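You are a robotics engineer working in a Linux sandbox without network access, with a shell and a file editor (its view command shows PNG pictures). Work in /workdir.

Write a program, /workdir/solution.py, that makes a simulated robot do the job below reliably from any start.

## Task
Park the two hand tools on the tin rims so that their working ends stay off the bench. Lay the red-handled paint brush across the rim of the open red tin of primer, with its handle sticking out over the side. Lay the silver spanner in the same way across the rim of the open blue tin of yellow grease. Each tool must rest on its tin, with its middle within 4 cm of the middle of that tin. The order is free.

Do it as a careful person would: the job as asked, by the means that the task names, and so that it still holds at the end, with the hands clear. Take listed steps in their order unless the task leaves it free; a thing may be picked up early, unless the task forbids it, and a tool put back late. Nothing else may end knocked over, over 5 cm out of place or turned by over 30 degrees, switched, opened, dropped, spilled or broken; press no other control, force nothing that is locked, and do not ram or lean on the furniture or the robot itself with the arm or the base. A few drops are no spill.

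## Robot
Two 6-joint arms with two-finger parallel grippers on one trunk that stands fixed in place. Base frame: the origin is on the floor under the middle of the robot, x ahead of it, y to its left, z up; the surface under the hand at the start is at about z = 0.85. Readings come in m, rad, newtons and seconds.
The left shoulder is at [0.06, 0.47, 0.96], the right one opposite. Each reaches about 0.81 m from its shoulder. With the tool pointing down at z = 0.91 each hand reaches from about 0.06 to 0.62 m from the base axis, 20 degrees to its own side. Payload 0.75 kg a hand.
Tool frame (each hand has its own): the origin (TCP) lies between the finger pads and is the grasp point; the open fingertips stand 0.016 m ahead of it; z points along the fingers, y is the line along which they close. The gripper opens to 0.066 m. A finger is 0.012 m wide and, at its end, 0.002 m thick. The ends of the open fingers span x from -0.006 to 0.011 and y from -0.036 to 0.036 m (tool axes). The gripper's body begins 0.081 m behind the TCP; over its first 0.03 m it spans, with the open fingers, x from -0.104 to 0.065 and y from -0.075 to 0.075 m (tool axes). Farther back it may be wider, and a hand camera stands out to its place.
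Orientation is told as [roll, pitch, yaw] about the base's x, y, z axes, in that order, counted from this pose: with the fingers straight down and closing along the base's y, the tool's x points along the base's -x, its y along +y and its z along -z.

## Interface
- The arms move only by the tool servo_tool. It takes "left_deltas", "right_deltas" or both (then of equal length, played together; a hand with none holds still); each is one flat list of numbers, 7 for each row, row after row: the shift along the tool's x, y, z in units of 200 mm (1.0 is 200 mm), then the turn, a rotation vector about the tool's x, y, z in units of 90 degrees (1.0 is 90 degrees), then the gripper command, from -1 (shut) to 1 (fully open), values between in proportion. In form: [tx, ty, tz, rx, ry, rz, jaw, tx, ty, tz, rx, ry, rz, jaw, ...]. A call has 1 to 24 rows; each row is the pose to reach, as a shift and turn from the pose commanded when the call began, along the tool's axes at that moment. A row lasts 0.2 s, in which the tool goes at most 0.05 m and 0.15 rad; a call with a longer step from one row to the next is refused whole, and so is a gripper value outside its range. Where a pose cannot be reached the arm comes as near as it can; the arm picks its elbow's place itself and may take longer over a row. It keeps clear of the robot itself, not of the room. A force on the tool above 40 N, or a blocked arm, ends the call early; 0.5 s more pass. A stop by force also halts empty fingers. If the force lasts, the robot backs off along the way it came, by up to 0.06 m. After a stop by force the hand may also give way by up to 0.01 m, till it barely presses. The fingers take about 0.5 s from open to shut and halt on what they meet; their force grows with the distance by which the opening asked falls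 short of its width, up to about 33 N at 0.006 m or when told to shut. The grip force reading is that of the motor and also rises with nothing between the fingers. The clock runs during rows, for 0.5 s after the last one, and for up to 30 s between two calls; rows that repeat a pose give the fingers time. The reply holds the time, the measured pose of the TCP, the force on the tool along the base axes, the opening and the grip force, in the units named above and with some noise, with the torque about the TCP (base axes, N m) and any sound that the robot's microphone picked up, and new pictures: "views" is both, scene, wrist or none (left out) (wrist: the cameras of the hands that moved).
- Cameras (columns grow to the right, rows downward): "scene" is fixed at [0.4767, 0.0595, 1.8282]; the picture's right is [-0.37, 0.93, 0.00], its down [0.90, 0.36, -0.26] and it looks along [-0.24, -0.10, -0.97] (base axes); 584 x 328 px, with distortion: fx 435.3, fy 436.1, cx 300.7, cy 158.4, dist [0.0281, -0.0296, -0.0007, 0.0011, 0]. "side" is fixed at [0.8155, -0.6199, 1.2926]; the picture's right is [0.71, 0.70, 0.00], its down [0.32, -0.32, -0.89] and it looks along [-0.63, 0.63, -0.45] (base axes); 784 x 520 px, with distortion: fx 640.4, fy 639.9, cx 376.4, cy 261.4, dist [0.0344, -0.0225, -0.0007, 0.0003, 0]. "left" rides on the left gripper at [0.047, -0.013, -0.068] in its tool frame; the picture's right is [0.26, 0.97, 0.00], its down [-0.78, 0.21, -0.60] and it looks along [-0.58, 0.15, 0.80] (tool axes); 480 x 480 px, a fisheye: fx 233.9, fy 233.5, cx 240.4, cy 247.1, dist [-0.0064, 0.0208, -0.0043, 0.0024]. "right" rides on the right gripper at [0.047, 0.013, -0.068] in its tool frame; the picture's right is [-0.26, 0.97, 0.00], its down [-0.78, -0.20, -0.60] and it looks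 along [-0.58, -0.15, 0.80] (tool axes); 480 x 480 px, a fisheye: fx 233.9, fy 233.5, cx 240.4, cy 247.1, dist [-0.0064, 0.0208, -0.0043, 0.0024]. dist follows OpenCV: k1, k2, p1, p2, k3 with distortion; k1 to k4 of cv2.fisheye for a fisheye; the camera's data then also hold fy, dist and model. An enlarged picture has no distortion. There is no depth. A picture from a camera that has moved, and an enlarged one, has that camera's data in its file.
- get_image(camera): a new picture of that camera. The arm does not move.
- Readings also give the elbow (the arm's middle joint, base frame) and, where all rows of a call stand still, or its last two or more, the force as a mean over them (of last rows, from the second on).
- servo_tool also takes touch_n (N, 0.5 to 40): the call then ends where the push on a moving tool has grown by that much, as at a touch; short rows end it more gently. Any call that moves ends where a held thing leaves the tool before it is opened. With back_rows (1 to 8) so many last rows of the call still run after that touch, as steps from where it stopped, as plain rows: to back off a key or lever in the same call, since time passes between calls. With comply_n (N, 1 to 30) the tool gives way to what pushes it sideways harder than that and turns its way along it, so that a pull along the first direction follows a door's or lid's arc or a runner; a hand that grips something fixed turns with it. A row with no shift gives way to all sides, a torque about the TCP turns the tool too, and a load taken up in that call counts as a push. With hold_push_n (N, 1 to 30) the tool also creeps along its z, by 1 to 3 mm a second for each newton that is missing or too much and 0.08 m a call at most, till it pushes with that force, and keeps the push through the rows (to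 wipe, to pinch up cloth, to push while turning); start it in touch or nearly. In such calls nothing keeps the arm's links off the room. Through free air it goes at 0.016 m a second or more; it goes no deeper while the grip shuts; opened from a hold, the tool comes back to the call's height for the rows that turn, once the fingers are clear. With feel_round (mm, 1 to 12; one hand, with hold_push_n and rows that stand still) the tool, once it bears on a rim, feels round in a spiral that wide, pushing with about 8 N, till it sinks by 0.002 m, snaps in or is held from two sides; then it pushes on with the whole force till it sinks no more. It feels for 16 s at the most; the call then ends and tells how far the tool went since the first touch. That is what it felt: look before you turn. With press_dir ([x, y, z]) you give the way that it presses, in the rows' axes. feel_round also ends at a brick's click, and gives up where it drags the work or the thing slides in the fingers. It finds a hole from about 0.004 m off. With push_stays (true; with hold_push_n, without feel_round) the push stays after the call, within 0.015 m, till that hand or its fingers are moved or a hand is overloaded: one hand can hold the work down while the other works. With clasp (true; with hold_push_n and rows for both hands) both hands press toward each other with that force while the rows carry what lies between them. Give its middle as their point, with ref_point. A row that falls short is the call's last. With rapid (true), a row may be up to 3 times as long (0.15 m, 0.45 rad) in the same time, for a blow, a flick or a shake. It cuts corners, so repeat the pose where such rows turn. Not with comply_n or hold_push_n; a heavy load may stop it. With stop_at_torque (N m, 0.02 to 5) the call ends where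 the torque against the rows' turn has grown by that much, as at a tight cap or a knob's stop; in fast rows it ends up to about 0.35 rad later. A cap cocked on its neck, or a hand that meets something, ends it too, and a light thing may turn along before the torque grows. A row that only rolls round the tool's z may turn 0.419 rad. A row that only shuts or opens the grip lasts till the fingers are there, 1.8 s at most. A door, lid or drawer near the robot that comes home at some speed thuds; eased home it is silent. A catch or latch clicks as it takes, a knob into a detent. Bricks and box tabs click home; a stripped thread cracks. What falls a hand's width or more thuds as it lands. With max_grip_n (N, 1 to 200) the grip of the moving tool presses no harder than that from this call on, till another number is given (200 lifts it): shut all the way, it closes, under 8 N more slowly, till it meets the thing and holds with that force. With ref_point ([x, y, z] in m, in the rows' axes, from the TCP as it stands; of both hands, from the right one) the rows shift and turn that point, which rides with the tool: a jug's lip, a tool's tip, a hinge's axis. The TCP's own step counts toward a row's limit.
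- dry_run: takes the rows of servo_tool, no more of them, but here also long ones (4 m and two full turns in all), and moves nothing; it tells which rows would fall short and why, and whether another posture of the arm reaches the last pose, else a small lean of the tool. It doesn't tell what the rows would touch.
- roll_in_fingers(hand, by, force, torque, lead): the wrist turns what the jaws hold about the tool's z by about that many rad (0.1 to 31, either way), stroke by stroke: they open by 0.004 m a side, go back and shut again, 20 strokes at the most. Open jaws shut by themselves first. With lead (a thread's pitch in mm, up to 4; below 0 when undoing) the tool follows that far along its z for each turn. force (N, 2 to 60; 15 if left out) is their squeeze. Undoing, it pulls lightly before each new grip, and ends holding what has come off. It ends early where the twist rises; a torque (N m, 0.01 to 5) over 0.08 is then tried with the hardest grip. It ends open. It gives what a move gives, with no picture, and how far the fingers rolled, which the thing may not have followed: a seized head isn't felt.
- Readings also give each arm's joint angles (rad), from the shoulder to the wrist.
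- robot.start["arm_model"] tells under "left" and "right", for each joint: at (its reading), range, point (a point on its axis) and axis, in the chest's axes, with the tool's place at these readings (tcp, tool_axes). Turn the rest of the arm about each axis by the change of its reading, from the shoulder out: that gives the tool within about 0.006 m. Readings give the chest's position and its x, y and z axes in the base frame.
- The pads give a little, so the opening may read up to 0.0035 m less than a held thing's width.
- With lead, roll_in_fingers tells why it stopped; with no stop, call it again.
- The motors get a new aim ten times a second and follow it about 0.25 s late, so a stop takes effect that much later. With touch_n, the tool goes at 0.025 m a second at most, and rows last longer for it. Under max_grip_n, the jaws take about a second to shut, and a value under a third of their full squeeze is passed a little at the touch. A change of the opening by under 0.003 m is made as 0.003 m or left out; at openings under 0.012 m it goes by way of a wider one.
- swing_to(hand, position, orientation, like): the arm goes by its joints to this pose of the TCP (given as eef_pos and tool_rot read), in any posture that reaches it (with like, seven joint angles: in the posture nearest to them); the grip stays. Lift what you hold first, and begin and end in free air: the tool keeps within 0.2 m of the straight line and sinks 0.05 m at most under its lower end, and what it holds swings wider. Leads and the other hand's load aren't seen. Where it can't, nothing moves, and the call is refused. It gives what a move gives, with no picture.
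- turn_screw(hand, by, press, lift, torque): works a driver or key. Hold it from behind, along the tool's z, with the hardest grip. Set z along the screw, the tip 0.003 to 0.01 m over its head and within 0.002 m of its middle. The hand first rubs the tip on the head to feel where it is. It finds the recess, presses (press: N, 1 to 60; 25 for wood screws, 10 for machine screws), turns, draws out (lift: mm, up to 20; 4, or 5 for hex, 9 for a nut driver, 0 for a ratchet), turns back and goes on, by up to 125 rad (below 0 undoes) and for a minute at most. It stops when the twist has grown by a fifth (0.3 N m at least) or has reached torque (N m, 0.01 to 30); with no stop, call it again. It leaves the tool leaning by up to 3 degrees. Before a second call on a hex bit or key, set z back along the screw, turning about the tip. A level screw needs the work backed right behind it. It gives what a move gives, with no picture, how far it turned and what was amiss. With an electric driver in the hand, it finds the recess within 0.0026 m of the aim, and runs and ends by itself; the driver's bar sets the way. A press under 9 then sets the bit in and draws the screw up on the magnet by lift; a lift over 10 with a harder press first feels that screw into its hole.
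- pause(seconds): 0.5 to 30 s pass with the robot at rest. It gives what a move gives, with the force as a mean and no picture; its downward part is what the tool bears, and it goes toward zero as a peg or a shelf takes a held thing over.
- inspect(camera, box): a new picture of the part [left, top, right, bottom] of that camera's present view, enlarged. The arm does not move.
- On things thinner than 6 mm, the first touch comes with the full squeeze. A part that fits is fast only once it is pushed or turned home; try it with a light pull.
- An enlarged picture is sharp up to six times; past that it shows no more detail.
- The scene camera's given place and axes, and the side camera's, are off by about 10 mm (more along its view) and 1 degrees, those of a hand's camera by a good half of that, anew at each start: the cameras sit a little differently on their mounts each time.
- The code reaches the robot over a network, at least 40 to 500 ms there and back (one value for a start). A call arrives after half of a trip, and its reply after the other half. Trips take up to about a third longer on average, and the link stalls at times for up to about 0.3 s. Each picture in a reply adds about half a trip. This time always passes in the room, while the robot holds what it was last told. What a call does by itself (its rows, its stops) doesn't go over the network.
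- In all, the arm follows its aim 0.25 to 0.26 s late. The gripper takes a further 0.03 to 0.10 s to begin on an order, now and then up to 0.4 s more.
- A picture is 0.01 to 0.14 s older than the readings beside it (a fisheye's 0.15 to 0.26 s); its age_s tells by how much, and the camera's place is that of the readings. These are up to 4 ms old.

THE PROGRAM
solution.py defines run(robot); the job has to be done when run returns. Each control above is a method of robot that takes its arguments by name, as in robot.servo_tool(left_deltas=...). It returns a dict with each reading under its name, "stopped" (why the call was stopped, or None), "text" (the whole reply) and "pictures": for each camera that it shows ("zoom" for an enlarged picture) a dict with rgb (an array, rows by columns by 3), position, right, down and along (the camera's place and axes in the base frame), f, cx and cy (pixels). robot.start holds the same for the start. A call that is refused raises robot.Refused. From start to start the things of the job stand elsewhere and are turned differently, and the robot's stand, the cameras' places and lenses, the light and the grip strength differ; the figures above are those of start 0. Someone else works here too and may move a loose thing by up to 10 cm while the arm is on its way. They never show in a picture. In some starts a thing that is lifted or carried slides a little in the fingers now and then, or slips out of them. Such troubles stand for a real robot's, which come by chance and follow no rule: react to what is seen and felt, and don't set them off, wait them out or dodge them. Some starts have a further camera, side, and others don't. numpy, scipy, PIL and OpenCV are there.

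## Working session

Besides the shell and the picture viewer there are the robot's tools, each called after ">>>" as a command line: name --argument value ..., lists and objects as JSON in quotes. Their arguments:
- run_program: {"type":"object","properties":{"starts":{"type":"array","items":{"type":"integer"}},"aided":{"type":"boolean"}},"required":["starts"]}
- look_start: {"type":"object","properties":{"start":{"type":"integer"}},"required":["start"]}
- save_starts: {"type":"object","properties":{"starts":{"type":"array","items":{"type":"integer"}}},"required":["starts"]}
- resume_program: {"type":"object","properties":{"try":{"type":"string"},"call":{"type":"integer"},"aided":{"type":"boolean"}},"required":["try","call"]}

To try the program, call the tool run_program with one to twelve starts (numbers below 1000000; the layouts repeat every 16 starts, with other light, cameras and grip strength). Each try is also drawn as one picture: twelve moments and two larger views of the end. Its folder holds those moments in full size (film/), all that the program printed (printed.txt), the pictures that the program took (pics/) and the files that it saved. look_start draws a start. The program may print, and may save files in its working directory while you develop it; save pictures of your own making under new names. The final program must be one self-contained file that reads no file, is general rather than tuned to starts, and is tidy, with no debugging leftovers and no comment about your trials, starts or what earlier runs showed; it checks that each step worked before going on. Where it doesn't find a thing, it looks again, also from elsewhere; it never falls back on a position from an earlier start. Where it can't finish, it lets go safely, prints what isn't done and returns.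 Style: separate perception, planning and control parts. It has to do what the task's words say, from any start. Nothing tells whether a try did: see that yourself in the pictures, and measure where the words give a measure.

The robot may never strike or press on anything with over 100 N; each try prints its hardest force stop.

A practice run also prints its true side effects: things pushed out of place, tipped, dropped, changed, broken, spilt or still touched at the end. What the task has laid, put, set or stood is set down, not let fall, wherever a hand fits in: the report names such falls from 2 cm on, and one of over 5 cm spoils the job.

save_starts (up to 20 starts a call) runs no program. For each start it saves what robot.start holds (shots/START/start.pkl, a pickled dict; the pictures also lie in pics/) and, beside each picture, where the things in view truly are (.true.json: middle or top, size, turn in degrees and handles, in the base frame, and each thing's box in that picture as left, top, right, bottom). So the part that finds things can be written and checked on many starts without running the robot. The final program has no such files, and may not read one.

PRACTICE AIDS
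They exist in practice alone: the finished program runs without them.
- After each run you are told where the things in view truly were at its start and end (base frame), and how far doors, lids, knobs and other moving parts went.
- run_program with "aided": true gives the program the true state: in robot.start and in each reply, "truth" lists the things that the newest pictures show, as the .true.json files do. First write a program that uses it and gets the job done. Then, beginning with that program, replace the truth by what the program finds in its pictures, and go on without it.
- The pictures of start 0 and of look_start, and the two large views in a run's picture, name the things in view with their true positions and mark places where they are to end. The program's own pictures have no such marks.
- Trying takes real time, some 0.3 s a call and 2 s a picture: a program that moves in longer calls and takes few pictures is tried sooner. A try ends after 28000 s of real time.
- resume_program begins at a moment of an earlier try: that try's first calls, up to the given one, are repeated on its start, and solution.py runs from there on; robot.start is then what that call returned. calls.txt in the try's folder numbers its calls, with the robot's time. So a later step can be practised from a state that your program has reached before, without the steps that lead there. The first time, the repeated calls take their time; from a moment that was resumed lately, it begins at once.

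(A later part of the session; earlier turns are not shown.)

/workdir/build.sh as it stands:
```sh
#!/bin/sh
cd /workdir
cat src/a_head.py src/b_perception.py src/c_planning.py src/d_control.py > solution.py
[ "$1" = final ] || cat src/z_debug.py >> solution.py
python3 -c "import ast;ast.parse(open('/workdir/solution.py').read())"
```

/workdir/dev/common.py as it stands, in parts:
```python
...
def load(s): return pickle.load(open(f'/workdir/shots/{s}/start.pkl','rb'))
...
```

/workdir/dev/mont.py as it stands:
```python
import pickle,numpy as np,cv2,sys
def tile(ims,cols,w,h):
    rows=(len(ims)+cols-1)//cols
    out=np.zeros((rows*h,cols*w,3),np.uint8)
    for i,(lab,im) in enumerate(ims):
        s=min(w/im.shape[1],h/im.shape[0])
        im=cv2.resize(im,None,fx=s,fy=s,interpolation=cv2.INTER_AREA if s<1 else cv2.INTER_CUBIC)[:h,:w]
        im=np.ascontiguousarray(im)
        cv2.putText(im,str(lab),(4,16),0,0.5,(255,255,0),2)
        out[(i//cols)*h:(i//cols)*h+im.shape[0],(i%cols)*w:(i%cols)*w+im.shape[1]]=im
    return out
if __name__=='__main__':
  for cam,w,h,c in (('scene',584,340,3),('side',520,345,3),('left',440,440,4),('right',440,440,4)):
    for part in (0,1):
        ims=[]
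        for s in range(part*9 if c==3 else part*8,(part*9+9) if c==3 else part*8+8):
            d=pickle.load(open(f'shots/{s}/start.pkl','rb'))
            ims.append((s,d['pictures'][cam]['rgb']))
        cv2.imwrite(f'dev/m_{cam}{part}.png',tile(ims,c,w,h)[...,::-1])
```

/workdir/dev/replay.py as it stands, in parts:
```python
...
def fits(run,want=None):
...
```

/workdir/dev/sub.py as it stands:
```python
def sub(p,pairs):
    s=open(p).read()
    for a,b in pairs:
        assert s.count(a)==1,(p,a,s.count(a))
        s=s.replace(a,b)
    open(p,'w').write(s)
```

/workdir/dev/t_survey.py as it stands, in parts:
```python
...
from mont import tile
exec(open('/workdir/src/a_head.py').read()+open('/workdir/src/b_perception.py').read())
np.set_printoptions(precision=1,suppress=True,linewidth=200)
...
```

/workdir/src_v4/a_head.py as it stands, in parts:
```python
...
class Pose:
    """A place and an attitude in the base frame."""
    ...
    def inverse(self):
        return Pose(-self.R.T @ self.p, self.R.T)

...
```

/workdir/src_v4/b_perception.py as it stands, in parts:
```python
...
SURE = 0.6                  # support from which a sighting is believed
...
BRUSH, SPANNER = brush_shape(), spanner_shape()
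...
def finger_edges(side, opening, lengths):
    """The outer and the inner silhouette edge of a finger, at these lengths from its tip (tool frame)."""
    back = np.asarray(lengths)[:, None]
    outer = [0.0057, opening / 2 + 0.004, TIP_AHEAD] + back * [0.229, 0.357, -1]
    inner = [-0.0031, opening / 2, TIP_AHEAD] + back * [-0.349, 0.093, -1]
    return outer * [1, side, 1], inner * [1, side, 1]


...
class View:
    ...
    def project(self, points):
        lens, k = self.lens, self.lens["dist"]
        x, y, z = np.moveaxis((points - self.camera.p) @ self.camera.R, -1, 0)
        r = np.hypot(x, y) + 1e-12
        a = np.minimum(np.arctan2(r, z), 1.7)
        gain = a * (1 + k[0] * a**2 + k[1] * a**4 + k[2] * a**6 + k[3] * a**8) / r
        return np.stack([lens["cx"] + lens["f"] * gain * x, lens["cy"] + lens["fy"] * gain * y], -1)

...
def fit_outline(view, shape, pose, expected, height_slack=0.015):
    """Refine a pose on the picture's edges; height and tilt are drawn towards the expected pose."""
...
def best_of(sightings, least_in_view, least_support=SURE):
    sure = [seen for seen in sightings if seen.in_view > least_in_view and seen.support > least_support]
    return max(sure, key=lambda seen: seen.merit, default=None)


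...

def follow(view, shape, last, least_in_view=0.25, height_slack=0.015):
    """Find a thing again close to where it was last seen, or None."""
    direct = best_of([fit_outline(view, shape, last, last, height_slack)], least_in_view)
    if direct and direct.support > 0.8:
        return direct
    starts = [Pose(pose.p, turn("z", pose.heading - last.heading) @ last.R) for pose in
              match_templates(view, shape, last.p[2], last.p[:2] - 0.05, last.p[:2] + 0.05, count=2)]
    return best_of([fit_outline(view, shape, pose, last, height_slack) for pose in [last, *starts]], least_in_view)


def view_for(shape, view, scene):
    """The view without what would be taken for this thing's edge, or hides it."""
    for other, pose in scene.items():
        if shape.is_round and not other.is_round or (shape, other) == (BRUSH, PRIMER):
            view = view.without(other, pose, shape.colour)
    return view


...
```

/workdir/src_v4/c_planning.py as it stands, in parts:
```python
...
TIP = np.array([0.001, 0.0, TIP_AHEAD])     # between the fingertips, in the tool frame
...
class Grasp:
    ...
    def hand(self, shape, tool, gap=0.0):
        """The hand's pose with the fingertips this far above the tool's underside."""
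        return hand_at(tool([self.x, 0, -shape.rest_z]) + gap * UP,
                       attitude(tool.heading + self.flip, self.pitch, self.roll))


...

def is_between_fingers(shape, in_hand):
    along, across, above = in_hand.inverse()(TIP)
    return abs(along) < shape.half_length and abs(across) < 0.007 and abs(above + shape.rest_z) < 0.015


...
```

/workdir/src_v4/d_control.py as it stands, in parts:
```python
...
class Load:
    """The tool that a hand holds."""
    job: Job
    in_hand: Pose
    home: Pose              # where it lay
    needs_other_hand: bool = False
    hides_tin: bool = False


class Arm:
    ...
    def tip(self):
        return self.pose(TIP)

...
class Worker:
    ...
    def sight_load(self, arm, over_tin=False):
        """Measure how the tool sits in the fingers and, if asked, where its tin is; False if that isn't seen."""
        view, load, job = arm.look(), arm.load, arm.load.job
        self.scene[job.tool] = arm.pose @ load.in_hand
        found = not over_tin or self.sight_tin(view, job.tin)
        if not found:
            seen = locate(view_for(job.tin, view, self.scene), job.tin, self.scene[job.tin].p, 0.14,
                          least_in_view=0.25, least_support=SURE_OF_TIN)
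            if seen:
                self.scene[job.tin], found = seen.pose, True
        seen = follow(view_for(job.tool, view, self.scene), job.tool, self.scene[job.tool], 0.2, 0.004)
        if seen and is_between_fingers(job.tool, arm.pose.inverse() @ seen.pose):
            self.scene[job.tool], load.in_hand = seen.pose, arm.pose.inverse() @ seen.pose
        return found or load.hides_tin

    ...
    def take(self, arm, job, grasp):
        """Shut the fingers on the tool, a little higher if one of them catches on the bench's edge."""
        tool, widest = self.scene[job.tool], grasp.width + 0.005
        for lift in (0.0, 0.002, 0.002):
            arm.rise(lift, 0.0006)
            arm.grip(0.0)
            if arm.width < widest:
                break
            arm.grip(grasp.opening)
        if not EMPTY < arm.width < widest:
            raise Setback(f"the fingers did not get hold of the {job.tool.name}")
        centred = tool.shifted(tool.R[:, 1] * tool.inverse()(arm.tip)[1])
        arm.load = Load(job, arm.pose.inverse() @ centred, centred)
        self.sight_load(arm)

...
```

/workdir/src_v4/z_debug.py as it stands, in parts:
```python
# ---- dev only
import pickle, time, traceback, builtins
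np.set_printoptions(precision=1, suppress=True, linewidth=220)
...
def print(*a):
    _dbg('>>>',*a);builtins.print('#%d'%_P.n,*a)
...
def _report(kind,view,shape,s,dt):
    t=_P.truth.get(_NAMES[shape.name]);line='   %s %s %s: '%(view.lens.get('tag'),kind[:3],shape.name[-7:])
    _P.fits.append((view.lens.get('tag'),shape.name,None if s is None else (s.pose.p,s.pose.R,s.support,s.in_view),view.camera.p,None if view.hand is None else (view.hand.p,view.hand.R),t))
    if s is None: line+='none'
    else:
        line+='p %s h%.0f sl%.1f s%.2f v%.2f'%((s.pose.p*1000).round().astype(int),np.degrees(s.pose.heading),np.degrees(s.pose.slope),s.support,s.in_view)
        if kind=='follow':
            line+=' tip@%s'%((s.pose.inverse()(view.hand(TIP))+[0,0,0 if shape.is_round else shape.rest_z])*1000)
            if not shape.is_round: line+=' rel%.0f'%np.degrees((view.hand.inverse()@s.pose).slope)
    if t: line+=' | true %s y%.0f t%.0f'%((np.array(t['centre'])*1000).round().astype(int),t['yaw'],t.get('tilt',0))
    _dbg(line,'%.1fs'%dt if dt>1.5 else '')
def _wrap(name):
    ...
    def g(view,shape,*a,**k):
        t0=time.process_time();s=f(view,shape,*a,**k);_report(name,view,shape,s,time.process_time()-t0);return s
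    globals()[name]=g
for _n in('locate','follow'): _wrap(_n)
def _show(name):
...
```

```bash
cd /workdir && python3 - <<'E'
import sys; sys.path.insert(0,'dev')
from mont import tile
import cv2,glob
ims=[]
for n in (98,102,104,107,111,113,115,117,120,122,190,192,194,198,200,202,218,226,229,231):
    f=glob.glob('runs/025_start1012/pics/%03d_*.png'%n)[0];ims.append((n,cv2.imread(f)))
cv2.imwrite('dev/v.png',tile(ims,5,360,360))
E
```

```text
(no output)
```

View /workdir/dev/v.png

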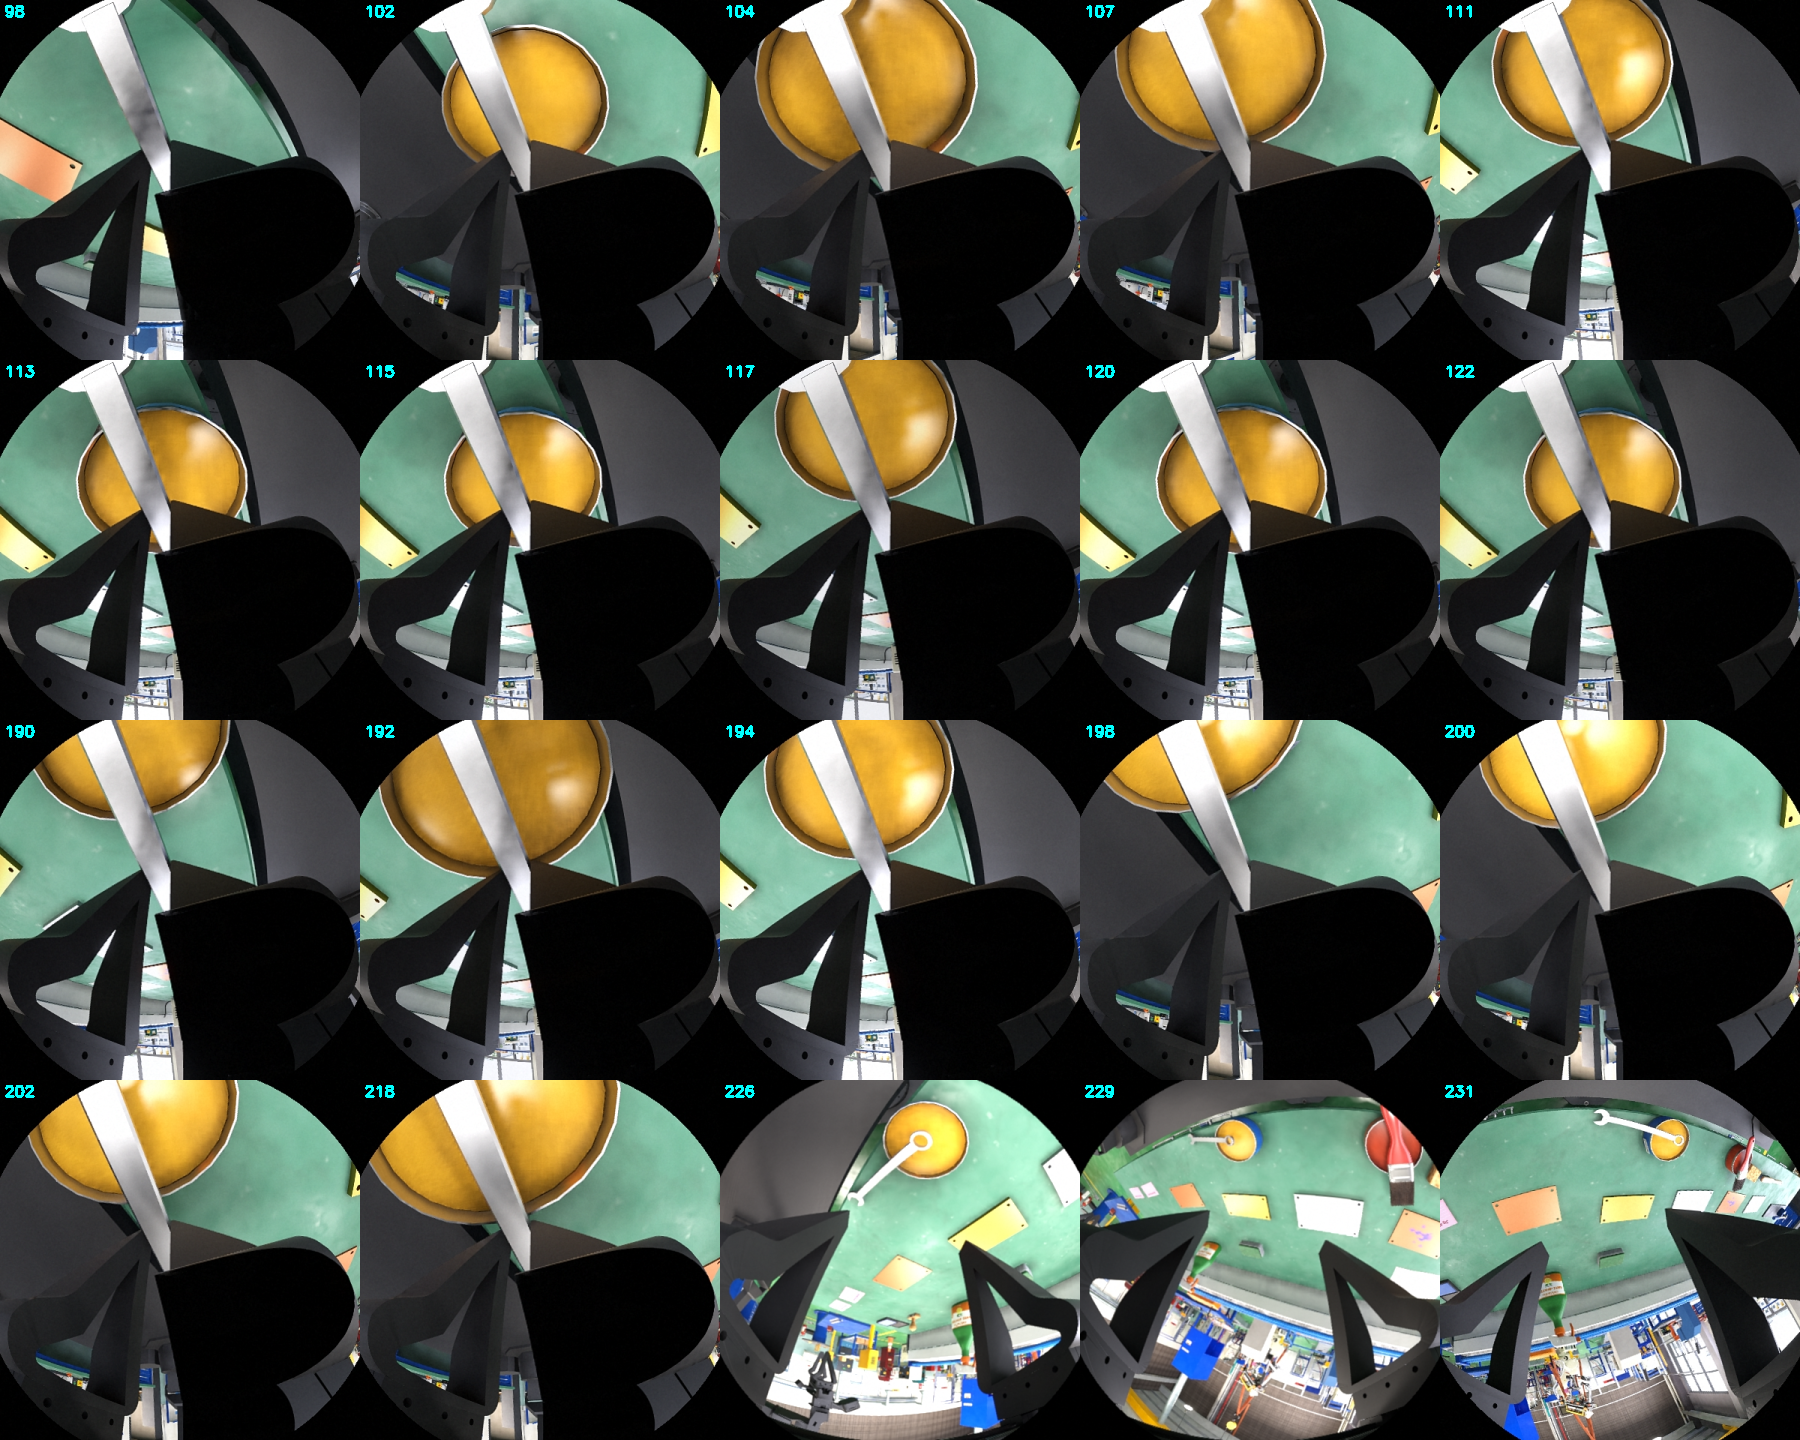

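```bash
cd /workdir && ./build.sh
```

```text
(no output)
```

>>> run_program --starts '[1012]' --aided true

```text
start 1012: the program ran to its end; ended at 245 s after 185 calls; force stops 0; side effects: none; picture: runs/026_start1012/film.png
truly, at the start (base frame, m): paint brush middle [0.303, 0.176, 0.858], turned 0.0 degrees; open primer tin middle [0.259, 0.344, 0.87], turned -99.0 degrees; seventeen millimetre spanner middle [0.268, -0.208, 0.854], turned -121.0 degrees; open grease tin middle [0.252, 0.013, 0.87], turned 27.0 degrees; bronze slide plate middle [0.475, -0.044, 0.854], turned -92.0 degrees; bare stop plate middle [0.475, 0.216, 0.854], turned -88.0 degrees; spatter shield middle [0.435, -0.32, 0.851], turned -87.0 degrees; sanding block middle [0.295, 0.496, 0.865], turned -98.0 degrees; grease pad middle [0.69, -0.08, 0.866]; oversprayed earth plate middle [0.475, 0.496, 0.852], turned -94.0 degrees
truly, at the end (base frame, m): paint brush middle [0.267, 0.353, 0.898], turned 18.0 degrees; open primer tin middle [0.259, 0.344, 0.87], turned -99.0 degrees; seventeen millimetre spanner middle [0.258, 0.008, 0.892], turned -62.0 degrees; open grease tin middle [0.252, 0.013, 0.87], turned 27.0 degrees; sanding block middle [0.295, 0.496, 0.865], turned -98.0 degrees; spatter shield middle [0.435, -0.32, 0.851], turned -87.0 degrees; job card middle [0.375, -0.58, 0.851], turned -86.0 degrees; oversprayed earth plate middle [0.475, 0.496, 0.852], turned -94.0 degrees; wire brush middle [0.295, 0.72, 0.87], turned -86.0 degrees; bare stop plate middle [0.475, 0.216, 0.854], turned -88.0 degrees; job card middle [0.375, -0.75, 0.851], turned -93.0 degrees
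truly, parts that move: screws drawer slides from 0 (shut) to 464 (open) mm: 0 at the start, 0 to 0 on the way, 0 at the end
#117 Setback: the spanner does not rest on the middle of the grease tin.
#185 The paint brush rests across the primer tin.
#185 The spanner rests across the grease tin.
```

```bash
cd /workdir && grep -nE "spanner|ase tin|^--|>>>|calibrate" runs/026_start1012/dbg.txt | sed -n '/plan_grasp\|fol spanner/,$p' | cut -c1-170 | head -90
```

```text
107:   058_right fol spanner: p [ 265 -208  854] h-120 sl-0.2 s0.98 v1.00 tip@[  9.3  -1.3 103.6] rel-0 | true [ 268 -208  854] y-121 t0 
110:   060_right fol spanner: p [ 266 -208  854] h-120 sl-0.4 s0.98 v0.97 tip@[ 2.1 -2.7 99.9] rel-12 | true [ 268 -208  854] y-121 t0 
113:-- reach_down
116:   063_right fol spanner: p [ 267 -209  854] h-120 sl-0.4 s0.99 v0.90 tip@[ 1.9 -1.3 77.8] rel-13 | true [ 268 -208  854] y-121 t0 
118:   065_right fol spanner: p [ 268 -209  854] h-120 sl-0.5 s0.99 v0.84 tip@[ 1.9 -1.4 40.2] rel-12 | true [ 268 -208  854] y-121 t0 
120:   067_right fol spanner: p [ 268 -209  854] h-120 sl-0.4 s1.00 v0.81 tip@[ 1.8 -1.2 26.2] rel-13 | true [ 268 -208  854] y-121 t0 
122:-- feel_down
130:   076_right fol spanner: p [ 269 -209  854] h-120 sl-0.6 s1.00 v0.78 tip@[ 1.7 -0.6  1.9] rel-12 | true [ 268 -208  854] y-121 t0 
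131:-- take
133:   078_right fol spanner: p [ 239 -260  855] h-120 sl-0.1 s0.69 v0.39 tip@[-56.8  -0.5   1.3] rel-13 | true [ 267 -208  854] y-121 t0 
135:-- bring_over_tin
138:   081_right fol spanner: p [ 234 -267  928] h60 sl-2.2 s0.75 v0.33 tip@[57.8  0.8  1.5] rel13 | true [ 264 -214  925] y-121 t1 
141:   084_right fol ase tin: p [251   9 893] h-15 sl-3.0 s0.92 v0.70 tip@[  0.  -22.7  30.4] | true [252  13 870] y27 t0 
142:   084_right fol spanner: p [259  61 928] h-100 sl-3.6 s0.75 v0.30 tip@[75.2  0.9  3.1] rel14 | true [246 -13 922] y80 t3 
144:   086_right fol ase tin: p [252   9 893] h-17 sl-2.4 s1.00 v0.46 tip@[ 43.6 -40.8  17.8] | true [252  13 870] y27 t0 
145:   086_right fol spanner: p [244  21 912] h-60 sl-2.1 s0.77 v0.30 tip@[75.3  0.8  3.1] rel14 | true [283 -43 910] y119 t0 
146:-- lower_onto_tin
148:   088_right fol ase tin: p [252   9 894] h-20 sl-2.1 s1.00 v0.43 tip@[ 48.6 -42.9  20.6] | true [252  13 870] y27 t0 
149:   088_right fol spanner: p [255   0 914] h-60 sl-0.9 s0.72 v0.34 tip@[56.4  0.7  2.7] rel14 | true [284 -47 913] y119 t1 
151:   090_right fol ase tin: p [251   9 893] h-21 sl-2.4 s0.98 v0.57 tip@[ 35.8 -27.9  38.6] | true [252  13 870] y27 t0 
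152:   090_right fol spanner: p [249  17 933] h120 sl1.6 s0.61 v0.40 tip@[-55.3  -0.8   2.7] rel-14 | true [277 -29 931] y119 t1 
155:   093_right fol ase tin: p [253  11 893] h-22 sl-1.7 s1.00 v0.53 tip@[-34.6  21.7  16.8] | true [252  13 870] y27 t0 
156:   093_right fol spanner: p [258  -3 911] h119 sl0.9 s0.75 v0.34 tip@[54.8  1.7  3.3] rel14 | true [228  48 910] y-61 t3 
157:-- feel_down
174:   110_right fol ase tin: p [253  11 893] h-22 sl-1.4 s1.00 v0.43 tip@[-34.2  25.7  -0.7] | true [252  13 870] y27 t0 
175:   110_right fol spanner: p [260   1 894] h-60 sl-0.4 s0.67 v0.40 tip@[-55.   -1.3   2.6] rel-15 | true [230  52 893] y-61 t1 
176:-- -> True
177:-- release
182:-- check
185:    calibrate_mount [-7.9 -1.8 -0.3] 0.6s
186:   117_left fol ase tin: p [259  34 882] h-27 sl-2.0 s0.91 v0.85 tip@[  0.9 -14.8 166.8] | true [252  13 870] y27 t0 
187:   117_left loc spanner: p [237  69 876] h-59 sl0.8 s0.91 v0.66 | true [229  52 893] y-61 t1 
188:-- -> False
189:>>> Setback: the spanner does not rest on the middle of the grease tin.
190:-- survey
194:   120_left loc ase tin: p [258  40 866] h-22 sl-3.2 s0.83 v1.00 | true [252  13 870] y27 t0 
196:   120_left loc spanner: p [235  73 865] h-58 sl-0.6 s0.96 v1.00 | true [229  52 893] y-61 t1 1.5s
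198:   120_left loc ase tin: p [258  40 866] h7 sl-0.6 s0.97 v0.79 | true [252  13 870] y27 t0 
200:   121_right loc ase tin: p [241  11 887] h-2 sl0.3 s0.85 v1.00 | true [252  13 870] y27 t0 
202:   121_right loc spanner: p [225  72 860] h-59 sl-0.1 s0.80 v1.00 | true [229  52 893] y-61 t1 
204:   121_right loc ase tin: p [241  10 888] h-1 sl-0.4 s0.95 v0.83 | true [252  13 870] y27 t0 
205:-- check
208:   124_left fol ase tin: p [260  32 880] h5 sl-0.0 s0.91 v0.94 tip@[ -0.3  20.7 138.9] | true [252  13 870] y27 t0 
209:   124_left loc spanner: p [237  67 877] h-59 sl-0.1 s0.95 v0.72 | true [229  52 893] y-61 t1 
210:-- -> False
211:-- line_up
216:   127_left fol ase tin: p [263  33 881] h6 sl1.3 s0.96 v0.83 tip@[-17.3  42.4  92.1] | true [252  13 870] y27 t0 
217:   127_left fol spanner: p [239  69 890] h-58 sl-3.7 s0.97 v1.00 tip@[-1.6  0.2 90.5] rel4 | true [229  52 893] y-61 t1 
221:   129_left fol ase tin: p [264  34 879] h6 sl0.9 s0.97 v0.81 tip@[-32.8  74.9  92.3] | true [252  13 870] y27 t0 
222:   129_left fol spanner: p [240  71 888] h-58 sl-4.0 s0.97 v1.00 tip@[-36.4   2.1  91.1] rel3 | true [229  52 893] y-61 t1 
225:-- reach_down
229:   132_left fol ase tin: p [265  32 878] h4 sl0.2 s0.83 v0.47 tip@[-38.2  74.   70.6] | true [252  13 870] y27 t0 
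230:   132_left fol spanner: p [240  69 887] h-58 sl-3.9 s0.93 v1.00 tip@[-38.3   2.4  68.1] rel4 | true [229  52 893] y-61 t1 
232:   134_left fol ase tin: p [264  31 879] h2 sl0.0 s0.87 v0.42 tip@[-38.5  71.8  47.3] | true [252  13 870] y27 t0 
233:   134_left fol spanner: p [240  68 887] h-58 sl-3.8 s0.96 v1.00 tip@[-36.5   3.   46. ] rel4 | true [229  52 893] y-61 t1 
235:   136_left fol ase tin: p [265  29 879] h0 sl-0.3 s0.92 v0.35 tip@[-39.9  67.9  27.8] | true [252  13 870] y27 t0 
236:   136_left fol spanner: p [240  66 887] h-59 sl-3.5 s0.96 v1.00 tip@[-33.4   3.   27. ] rel4 | true [229  52 893] y-61 t1 
238:-- feel_down
249:   148_left fol ase tin: p [264  27 880] h-1 sl-0.1 s0.93 v0.36 tip@[-41.4  67.9  -5.7] | true [252  13 870] y27 t0 
250:   148_left fol spanner: p [239  64 886] h-59 sl-2.9 s0.93 v1.00 tip@[-34.9   2.5  -4.9] rel3 | true [229  52 893] y-61 t1 
251:-- take
253:   150_left fol spanner: p [242  65 888] h-59 sl-3.5 s0.88 v0.65 tip@[-35.6  -0.3  -6.9] rel4 | true [232  53 893] y-61 t1 
255:-- bring_over_tin
258:   153_left fol spanner: p [240  67 930] h-58 sl-5.7 s0.93 v0.65 tip@[-35.5  -0.2  -7.4] rel4 | true [230  56 934] y-61 t1 
260:   155_left fol ase tin: p [262  28 883] h-2 sl0.2 s1.00 v0.38 tip@[-13.1  23.1  31.4] | true [252  13 870] y27 t0 
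261:   155_left fol spanner: p [268  17 924] h-60 sl-4.3 s0.96 v0.65 tip@[-35.6  -0.4  -7. ] rel4 | true [258   6 929] y-63 t1 
262:-- lower_onto_tin
264:   157_left fol ase tin: p [262  27 883] h-2 sl-0.0 s1.00 v0.40 tip@[-11.2  21.   18.4] | true [252  13 870] y27 t0 
265:   157_left fol spanner: p [269  16 912] h-60 sl-3.8 s0.97 v0.65 tip@[-35.6  -0.4  -7.1] rel4 | true [259   4 917] y-63 t1 
267:   159_left fol ase tin: p [262  27 882] h-3 sl0.3 s1.00 v0.39 tip@[-12.2  22.8   9.6] | true [252  13 870] y27 t0 
268:   159_left fol spanner: p [268  18 902] h-60 sl-3.9 s0.97 v0.65 tip@[-35.6  -0.4  -7.1] rel4 | true [258   6 907] y-62 t1 
269:-- feel_down
280:   170_left fol ase tin: p [261  26 883] h-2 sl0.5 s0.93 v0.37 tip@[-12.6  24.   -5.4] | true [252  13 870] y27 t0 
281:   170_left fol spanner: p [268  19 887] h-60 sl-4.3 s0.96 v0.65 tip@[-35.5  -0.4  -7.1] rel4 | true [258   7 893] y-62 t0 
282:-- -> True
283:-- release
288:-- check
291:   177_left fol ase tin: p [259  32 882] h-4 sl-0.2 s1.00 v0.86 tip@[  2.3   2.7 137.6] | true [252  13 870] y27 t0 
292:   177_left loc spanner: p [266  26 886] h-60 sl-3.5 s0.98 v0.97 | true [258   8 892] y-62 t0 
293:-- -> True
294:-- check
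299:-- -> True
300:-- check
303:   183_left fol ase tin: p [258  32 881] h-5 sl-0.6 s1.00 v0.85 tip@[ -0.3  11.9 156.6] | true [252  13 870] y27 t0 
304:   183_left loc spanner: p [264  27 883] h-60 sl-2.6 s0.98 v1.00 | true [258   8 892] y-62 t0 
305:-- -> True
308:>>> The paint brush rests across the primer tin.
309:>>> The spanner rests across the grease tin.
```

```bash
cd /workdir && cat > dev/t_slide.py <<'E'
import re,glob,numpy as np
rows=[]
for d in sorted(glob.glob('/workdir/runs/0[012]*')):
    try: L=open(d+'/dbg.txt').read().split('\n')
    except: continue
    i=0
    while i<len(L):
        if L[i]=='-- take' and 'tip@' in L[i-1]:
            name='brush' if 'brush' in L[i-1] else 'spanner'
            seq=[L[i-1]];j=i+1
            while j<len(L) and not(L[j].startswith('>>> Set') and 'FAKED' not in L[j] or L[j] in('-- release','-- take')):
                if ' fol ' in L[j] and name in L[j]: seq.append(L[j])
                j+=1
            v=[]
            for l in seq:
                m=re.search(r's([\d.]+) v([\d.]+) tip@\[([^\]]*)\] rel(-?\d+)',l)
                v.append(None if not m else (float(m[1]),float(m[2]),*map(float,m[3].split()),float(m[4])))
            ok=[x for x in v if x]
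            a=np.array(ok);rows.append((d[14:],name,abs(a[:,2]-a[0,2]).max(),abs(a[:,4]-a[0,4]).max(),abs(a[:,5]-a[0,5]).max(),len(v)-len(ok),a[1:,0].min() if len(a)>1 else 1,a))
            i=j
        else: i+=1
for name in('brush','spanner'):
    r=[x for x in rows if x[1]==name];print(name,len(r),'along pct',np.percentile([x[2] for x in r],[50,90,97,100]).round(1),'z',np.percentile([x[3] for x in r],[50,90,97,100]).round(1),'rel',np.percentile([x[4] for x in r],[50,90,97,100]),'none',sum(x[5] for x in r))
    for x in r:
        if x[2]>5 or x[4]>5 or x[5] or x[6]<.72: print('  ',x[0],'none',x[5],' '.join('%.0f/%.0f(s%.2f v%.2f)'%(q[2],q[5],q[0],q[1]) for q in x[7][:7]))
E
python3 dev/t_slide.py; python3 dev/replay.py 3 026_start1012:76,78,81
```

```text
brush 157 along pct [ 0.6  1.9  4.7 44.6] z [  0.4   1.2   4.1 122.6] rel [ 1.    4.    6.64 22.  ] none 8
   007_start10 none 0 -32/5(s0.76 v1.00) -32/5(s0.73 v0.70) -32/4(s0.73 v0.68) -33/5(s0.70 v0.57) -33/5(s0.73 v0.56) -32/6(s0.81 v0.50)
   007_start12 none 0 -32/3(s0.99 v0.63) -32/4(s0.95 v0.52) -32/4(s0.95 v0.52) -30/7(s0.96 v0.39) -30/7(s0.93 v0.39) -30/7(s0.98 v0.39) -30/9(s0.94 v0.39)
   007_start5 none 0 -30/-1(s0.74 v1.00) -31/-1(s0.67 v0.67) -30/-2(s0.83 v0.66) -31/-1(s0.86 v0.56) -31/-1(s0.85 v0.56) -31/-0(s0.83 v0.53) -31/-0(s0.80 v0.56)
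   007_start7 none 0 -32/3(s0.77 v1.00) -32/4(s0.70 v0.64) -32/3(s0.82 v0.65) -32/4(s0.83 v0.55) -32/4(s0.74 v0.55) -32/5(s0.82 v0.51)
   009_start10 none 0 -32/5(s0.69 v1.00) -32/5(s0.71 v0.69) -32/4(s0.78 v0.69) -33/5(s0.69 v0.57) -33/5(s0.76 v0.56) -32/6(s0.83 v0.49)
   009_start101 none 0 -31/-1(s0.84 v0.98) -32/-1(s0.82 v0.67) -28/2(s0.79 v0.62) -28/4(s0.79 v0.52) -28/4(s0.74 v0.51) -26/8(s0.61 v0.48) -28/7(s0.79 v0.44)
   009_start102 none 0 -31/-11(s0.90 v0.59) -31/-11(s0.77 v0.44) -31/-12(s0.72 v0.44) -32/-14(s0.67 v0.24) -32/-14(s0.72 v0.25) -33/-15(s0.63 v0.22)
   009_start105 none 1 -32/3(s0.81 v0.97) -34/3(s0.71 v0.72) -33/3(s0.81 v0.70) -33/2(s0.61 v0.60) -33/2(s0.66 v0.59) -34/3(s0.61 v0.58)
   010_start0 none 0 -30/-2(s0.80 v1.00) -30/-2(s0.77 v0.65) -27/-2(s0.92 v1.00) -24/-2(s0.85 v1.00) -25/-2(s0.86 v1.00) -28/-2(s0.85 v1.00) -30/-2(s0.83 v1.00)
   010_start6 none 0 -31/-11(s0.96 v0.59) 13/-23(s0.99 v0.87) -25/-32(s0.96 v0.59) -27/-31(s0.96 v0.58) -29/-32(s0.96 v0.58) -30/-32(s0.98 v0.58) -30/-33(s0.91 v0.59)
   010_start6 none 1 -30/-33(s0.91 v0.59) -30/-32(s0.81 v0.46) -30/-33(s0.74 v0.46)
   011_start3 none 0 -31/-2(s0.92 v0.96) -31/-1(s0.87 v0.67) -31/-1(s0.87 v0.67) -30/7(s0.84 v0.53) -31/7(s0.86 v0.55) -29/9(s0.85 v0.48)
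   011_start8 none 0 -29/-4(s0.90 v0.61) -29/-4(s0.82 v0.55) -29/-4(s0.81 v0.42) -28/-3(s0.81 v0.51) -26/-0(s0.63 v0.28) -28/-4(s0.82 v0.34) -28/0(s0.82 v0.32)
   012_start15 none 0 -29/-2(s0.78 v0.96) -28/-3(s0.69 v0.62) -29/-2(s0.84 v0.60) -30/-2(s0.90 v0.49) -30/-2(s0.85 v0.56) -30/-2(s0.83 v0.56) -30/-3(s0.79 v0.50)
   012_start2 none 0 -31/2(s0.80 v0.97) -31/2(s0.78 v0.67) -31/1(s0.81 v0.65) -31/1(s0.79 v0.59) -31/1(s0.81 v0.58) -31/1(s0.79 v0.57) -32/0(s0.67 v0.52)
   013_start209 none 0 -29/2(s0.81 v1.00) -29/2(s0.76 v0.66) -28/5(s0.84 v0.63) -28/5(s0.61 v0.65) -28/6(s0.87 v0.57) -28/6(s0.89 v0.56) -28/6(s0.89 v0.50)
   013_start214 none 0 -31/-12(s0.94 v0.72) -31/-11(s0.81 v0.56) -31/-11(s0.79 v0.57) -31/-12(s0.71 v0.40) -31/-12(s0.76 v0.40) -31/-11(s0.81 v0.38)
   013_start216 none 0 -26/-4(s0.84 v0.70) -27/-4(s0.78 v0.60) -27/-4(s0.78 v0.58) -27/-3(s0.74 v0.42) -26/-3(s0.63 v0.42) -27/-4(s0.70 v0.39) -27/-2(s0.63 v0.37)
   013_start219 none 3 -31/0(s0.71 v1.00) -31/-0(s0.67 v0.66) -31/0(s0.65 v0.67)
   014_start321 none 0 -31/3(s0.79 v1.00) -31/3(s0.74 v0.67) -31/1(s0.71 v0.67) -30/2(s0.92 v0.56) -31/2(s0.92 v0.56) -31/1(s0.98 v0.50)
   014_start322 none 0 -31/1(s0.91 v1.00) -31/1(s0.86 v0.69) -32/1(s0.69 v0.68) -31/1(s0.91 v0.61) -31/1(s0.87 v0.60) -31/1(s0.88 v0.59) -31/2(s0.91 v0.59)
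   014_start323 none 0 -30/-0(s0.96 v0.94) -30/-0(s0.95 v0.63) -30/-1(s0.90 v0.61) -29/4(s0.94 v0.51) -29/4(s0.93 v0.52) -29/6(s0.95 v0.47)
   014_start326 none 0 -31/-12(s0.94 v0.60) -31/-12(s0.86 v0.49) -31/-12(s0.75 v0.46) -32/-13(s0.67 v0.27) -32/-14(s0.72 v0.28) -32/-14(s0.66 v0.25)
   015_start328 none 1 -27/-4(s0.92 v0.79) -27/-4(s0.87 v0.70) -27/-4(s0.77 v0.72) -26/-3(s0.62 v0.46) -27/-3(s0.68 v0.50) -27/-2(s0.71 v0.47)
   015_start329 none 2 -31/4(s0.88 v1.00) -32/4(s0.88 v0.67) -31/3(s0.77 v0.67) -31/3(s0.63 v0.58) -32/3(s0.68 v0.52)
   015_start331 none 0 -26/0(s0.79 v1.00) -26/-0(s0.75 v0.65) -26/0(s0.80 v0.65) -26/0(s0.72 v0.54) -26/1(s0.73 v0.55) -26/1(s0.68 v0.50)
   015_start335 none 0 -29/-2(s0.80 v0.98) -29/-2(s0.71 v0.64) -28/-3(s0.73 v0.64) -29/-2(s0.90 v0.57) -29/-2(s0.84 v0.58) -29/-2(s0.87 v0.53)
   015_start338 none 0 -29/2(s0.89 v1.00) -30/2(s0.89 v0.65) -30/2(s0.69 v0.66) -30/2(s0.81 v0.58) -30/2(s0.80 v0.57) -30/2(s0.79 v0.57) -30/2(s0.85 v0.51)
   019_start331 none 0 -31/-0(s0.82 v1.00) -31/-1(s0.82 v0.63) -31/-0(s0.83 v0.64) -30/1(s0.69 v0.52) -30/2(s0.72 v0.53) -30/1(s0.71 v0.49)
   019_start364 none 0 -31/3(s1.00 v0.61) -31/4(s0.97 v0.48) -31/6(s0.97 v0.50) -30/10(s0.94 v0.39) -30/10(s0.93 v0.39) -30/10(s0.93 v0.40) -30/11(s0.94 v0.39)
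   020_start346 none 0 -33/4(s0.85 v0.99) -34/5(s0.86 v0.65) -34/4(s0.69 v0.61) -34/5(s0.86 v0.54) -34/5(s0.92 v0.53) -34/5(s0.96 v0.47)
   022_start332 none 0 -31/2(s0.81 v0.95) -31/3(s0.66 v0.72) -28/4(s0.76 v0.63) -28/5(s0.72 v0.54) -23/8(s0.69 v0.51) -30/6(s0.64 v0.51)
   023_start10 none 0 -32/5(s0.82 v1.00) -33/4(s0.84 v0.68) -33/4(s0.80 v0.67) -32/7(s0.78 v0.56) -32/8(s0.71 v0.58) -32/7(s0.76 v0.67)
   023_start6 none 0 -30/-12(s0.94 v0.59) -30/-12(s0.89 v0.45) -31/-12(s0.89 v0.44) -31/-12(s0.71 v0.25) -31/-12(s0.75 v0.26) -31/-11(s0.75 v0.43)
   024_start0 none 0 -30/-2(s0.85 v1.00) -30/-3(s0.79 v0.66) -30/-3(s0.80 v0.66) -34/-3(s0.61 v0.51) -37/-3(s0.61 v0.53) -29/3(s0.91 v0.58) -29/3(s0.93 v0.57)
   024_start8 none 0 -28/-4(s0.90 v0.61) -28/-4(s0.88 v0.58) -29/-4(s0.83 v0.50) -31/1(s0.78 v0.41) -31/2(s0.74 v0.33) -30/6(s0.69 v0.36) -31/1(s0.77 v0.28)
spanner 143 along pct [ 0.7  1.7  7.1 73.6] z [  0.7   2.1   4.2 106.8] rel [ 1.    4.    7.48 26.  ] none 0
   007_start13 none 0 2/4(s0.99 v0.83) 1/4(s0.98 v0.56) 1/7(s0.94 v0.57) 1/11(s0.84 v0.55) 0/11(s0.85 v0.55) 1/12(s0.88 v0.55)
   009_start7 none 0 -14/13(s0.98 v0.93) -15/12(s0.92 v0.64) -15/15(s0.94 v0.63) -15/22(s0.91 v0.63) -15/22(s0.88 v0.63) -15/21(s0.90 v0.62)
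   010_start13 none 0 2/5(s0.99 v0.83) 1/5(s0.97 v0.56) -28/4(s0.99 v1.00) -6/3(s0.98 v0.98) 2/4(s0.99 v0.88) 1/4(s0.96 v0.90) 2/4(s0.98 v0.83)
   010_start3 none 0 3/-0(s1.00 v0.81) 3/0(s0.97 v0.58) 3/0(s0.96 v0.57) 14/-2(s0.90 v1.00) 6/-2(s0.95 v1.00) 4/-1(s0.96 v0.95) 3/-1(s0.98 v0.90)
   010_start3 none 0 21/11(s0.95 v0.67) 14/12(s0.85 v0.56) 13/12(s0.90 v0.57) 17/11(s0.96 v0.44) 17/10(s0.94 v0.47) 16/10(s0.95 v0.46) 16/10(s0.89 v0.49)
   011_start0 none 0 4/-2(s1.00 v0.80) 4/-2(s0.98 v0.71) 4/-0(s0.85 v0.71) 5/4(s0.92 v0.75) 4/4(s0.94 v0.74) 4/5(s0.90 v0.75) 4/5(s0.93 v0.75)
   012_start2 none 0 -14/21(s0.99 v0.87) -15/21(s0.96 v0.70) -15/20(s0.88 v0.70) -15/21(s0.69 v0.70) -15/18(s0.68 v0.68) -14/21(s0.78 v0.70) -14/18(s0.76 v0.72)
   013_start211 none 0 2/-1(s0.99 v0.85) 2/-1(s0.96 v0.73) 2/-1(s0.88 v0.74) 2/3(s0.93 v0.78) 2/3(s0.93 v0.77) 2/5(s0.92 v0.78)
   014_start325 none 0 3/2(s0.89 v0.89) 4/2(s0.91 v0.62) 4/2(s0.86 v0.63) 4/5(s0.79 v0.63) 4/5(s0.95 v0.64) 4/8(s0.93 v0.67)
   020_start337 none 0 -15/20(s0.99 v0.88) -14/20(s0.96 v0.57) -15/20(s0.98 v0.57) -14/20(s0.73 v0.57) -15/17(s0.71 v0.56) -15/18(s0.69 v0.56) -14/17(s0.79 v0.56)
   021_start332 none 0 2/-21(s0.99 v0.77) 4/-21(s0.98 v0.50) 10/-22(s0.95 v0.49) 3/-19(s0.78 v0.51) 3/-18(s0.72 v0.51) 3/-17(s0.77 v0.51)
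   022_start7 none 0 3/13(s0.99 v0.78) 3/12(s0.97 v0.52) 3/12(s0.99 v0.51) 8/17(s0.92 v0.51) 2/18(s0.97 v0.53) 2/18(s0.97 v0.52)
   023_start10 none 0 4/12(s0.98 v0.88) 2/12(s0.97 v0.62) 2/12(s0.98 v0.62) 2/19(s0.95 v0.62) 2/25(s0.95 v0.63)
   023_start7 none 0 -13/14(s0.98 v0.92) -14/13(s0.95 v0.63) -14/13(s0.95 v0.63) -14/15(s0.91 v0.63) -14/20(s0.94 v0.62)
   026_start1012 none 0 2/-12(s1.00 v0.78) -57/-13(s0.69 v0.39) 58/13(s0.75 v0.33) 75/14(s0.75 v0.30) 75/14(s0.77 v0.30) 56/14(s0.72 v0.34) -55/-14(s0.61 v0.40)
```

View /workdir/dev/v.png

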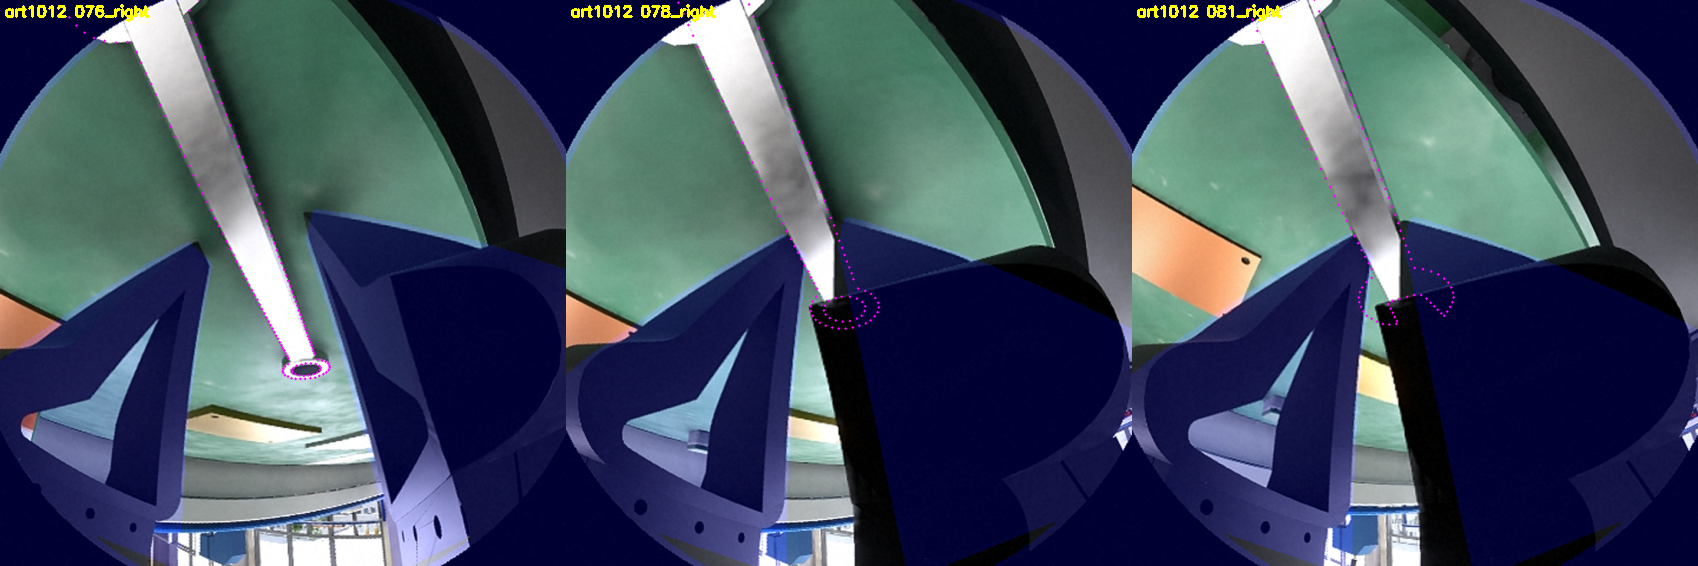

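```bash
cd /workdir && python3 - <<'E'
import sys; sys.path.insert(0,'/workdir/dev')
from sub import sub
sub('/workdir/src/b_perception.py',[
('''def follow(view, shape, last, least_in_view=0.25, height_slack=0.015):
    """Find a thing again close to where it was last seen, or None."""
    direct = best_of([fit_outline(view, shape, last, last, height_slack)], least_in_view)
''','''def refine(view, shape, last, least_in_view, height_slack):
    """A sighting of a thing that has hardly moved since it was last seen, or None."""
    return best_of([fit_outline(view, shape, last, last, height_slack)], least_in_view)


def follow(view, shape, last, least_in_view=0.25, height_slack=0.015):
    """Find a thing again close to where it was last seen, or None."""
    direct = refine(view, shape, last, least_in_view, height_slack)
''')])
sub('/workdir/src/c_planning.py',[
('''def is_between_fingers(shape, in_hand):
    along, across, above = in_hand.inverse()(TIP)
    return abs(along) < shape.half_length and abs(across) < 0.007 and abs(above + shape.rest_z) < 0.015
''','''def is_pinched_at(hold, in_hand):
    """True if the fingertips are still near this point of the tool; a plain shank fits anywhere along itself."""
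    return np.all(abs(in_hand.inverse()(TIP) - hold) < [0.012, 0.007, 0.012])
''')])
sub('/workdir/src/d_control.py',[
("""    in_hand: Pose
    home: Pose              # where it lay
""","""    in_hand: Pose
    hold: np.ndarray        # where the fingertips took it, in its own frame
    home: Pose              # where it lay
"""),
("arm.pose.inverse() @ centred, centred)","arm.pose.inverse() @ centred, centred.inverse()(arm.tip), centred)"),
("""        seen = follow(view_for(job.tool, view, self.scene), job.tool, self.scene[job.tool], 0.2, 0.004)
        if seen and is_between_fingers(job.tool, arm.pose.inverse() @ seen.pose):
""","""        seen = refine(view_for(job.tool, view, self.scene), job.tool, self.scene[job.tool], 0.2, 0.004)
        if seen and is_pinched_at(load.hold, arm.pose.inverse() @ seen.pose):
"""),
])
sub('/workdir/src/z_debug.py',[
("if kind=='follow':","if kind in('follow','refine'):"),
("line='   %s %s %s: '%(view.lens.get('tag'),kind[:3],","line='   %s %s %s: '%(view.lens.get('tag'),kind[:3].replace('ref','fol'),"),
("        t0=time.process_time();s=f(view,shape,*a,**k);_report(name,view,shape,s,time.process_time()-t0);return s",
 "        t0=time.process_time();s=f(view,shape,*a,**k)\n        if sys._getframe(1).f_code.co_name!='follow': _report(name,view,shape,s,time.process_time()-t0)\n        return s"),
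("import pickle, time,","import sys, pickle, time,"),
("for _n in('locate','follow')","for _n in('locate','follow','refine')"),
])
E
./build.sh && cat > dev/t_hand.py <<'E'
import sys; sys.path.insert(0,'/workdir/dev')
from replay import *
run='/workdir/runs/026_start1012';inh=None
for tag,sh,s,v,t in fits(run):
    n=int(tag[:3])
    if sh is not SPANNER or not 76<=n<=110: continue
    if inh is None: inh=v.hand.inverse()@Pose(s[0],s[1]);hold=inh.inverse()(TIP);continue
    r=fit_outline(v,sh,v.hand@inh,v.hand@inh,.004);new=v.hand.inverse()@r.pose
    ok=r.support>SURE and is_pinched_at(hold,new)
    print(tag,'s%.2f v%.2f'%(r.support,r.in_view),new.inverse()(TIP)*1000,'rel%.0f'%np.degrees(new.slope),ok)
    if ok: inh=new
E
python3 dev/t_hand.py
```

```text
078_right s0.61 v0.47 [ 2.5 -0.5 -2.7] rel-13 True
081_right s0.60 v0.47 [ 2.6 -0.7 -2.6] rel-14 False
084_right s0.58 v0.47 [ 2.7 -0.7 -2. ] rel-13 False
086_right s0.56 v0.47 [ 2.2 -0.5 -2.5] rel-13 False
088_right s0.56 v0.48 [ 2.3 -0.6 -2.5] rel-13 False
090_right s0.54 v0.48 [ 2.3 -0.5 -2.5] rel-13 False
093_right s0.61 v0.48 [ 2.4 -1.2 -2.1] rel-13 True
110_right s0.61 v0.45 [ 2.1 -0.9 -2.8] rel-15 True
```

```bash
cd /workdir && cat > dev/t_mask.py <<'E'
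import sys; sys.path.insert(0,'/workdir/dev')
from replay import *
ims=[]
for run,calls in(('026_start1012',(81,33)),('023_start6',None),('023_start10',None),('020_start337',None)):
    run='/workdir/runs/'+run;log,F=pickle.load(open(run+'/log.pkl','rb'));W={};got=set()
    for n,name,kw,r in log:
        for s in('left','right'): W[s]=r.get(s+'_width',W.get(s))
        if name=='get_image' and W[kw['camera']]<.03 and W[kw['camera']]>.008 and kw['camera'] not in got:
            got.add(kw['camera']);tag='%03d_%s'%(n,kw['camera']);w=W[kw['camera']]
            for tag,sh,s,v,t in fits(run,[tag]):
                im=cv2.resize(np.uint8(255*(v.lens['rgb']/255.)**.55),None,fx=2,fy=2)
                c,_=cv2.findContours(cv2.resize(v.seen,None,fx=2,fy=2),cv2.RETR_LIST,cv2.CHAIN_APPROX_NONE);cv2.drawContours(im,c,-1,(0,0,255),2)
                for side in(-1,1):
                    o,i=finger_edges(side,w,np.linspace(0,.06,13))
                    for u in v.project(v.hand(np.c_[o[:,0],i[:,1:]])): cv2.circle(im,tuple(np.int32(u*2)),4,(255,0,0),-1)
                ims.append((run[-7:]+tag,im));break
cv2.imwrite('/workdir/dev/v.png',tile(ims,4,440,440)[...,::-1])
E
python3 dev/t_mask.py
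```

```text
(no output)
```

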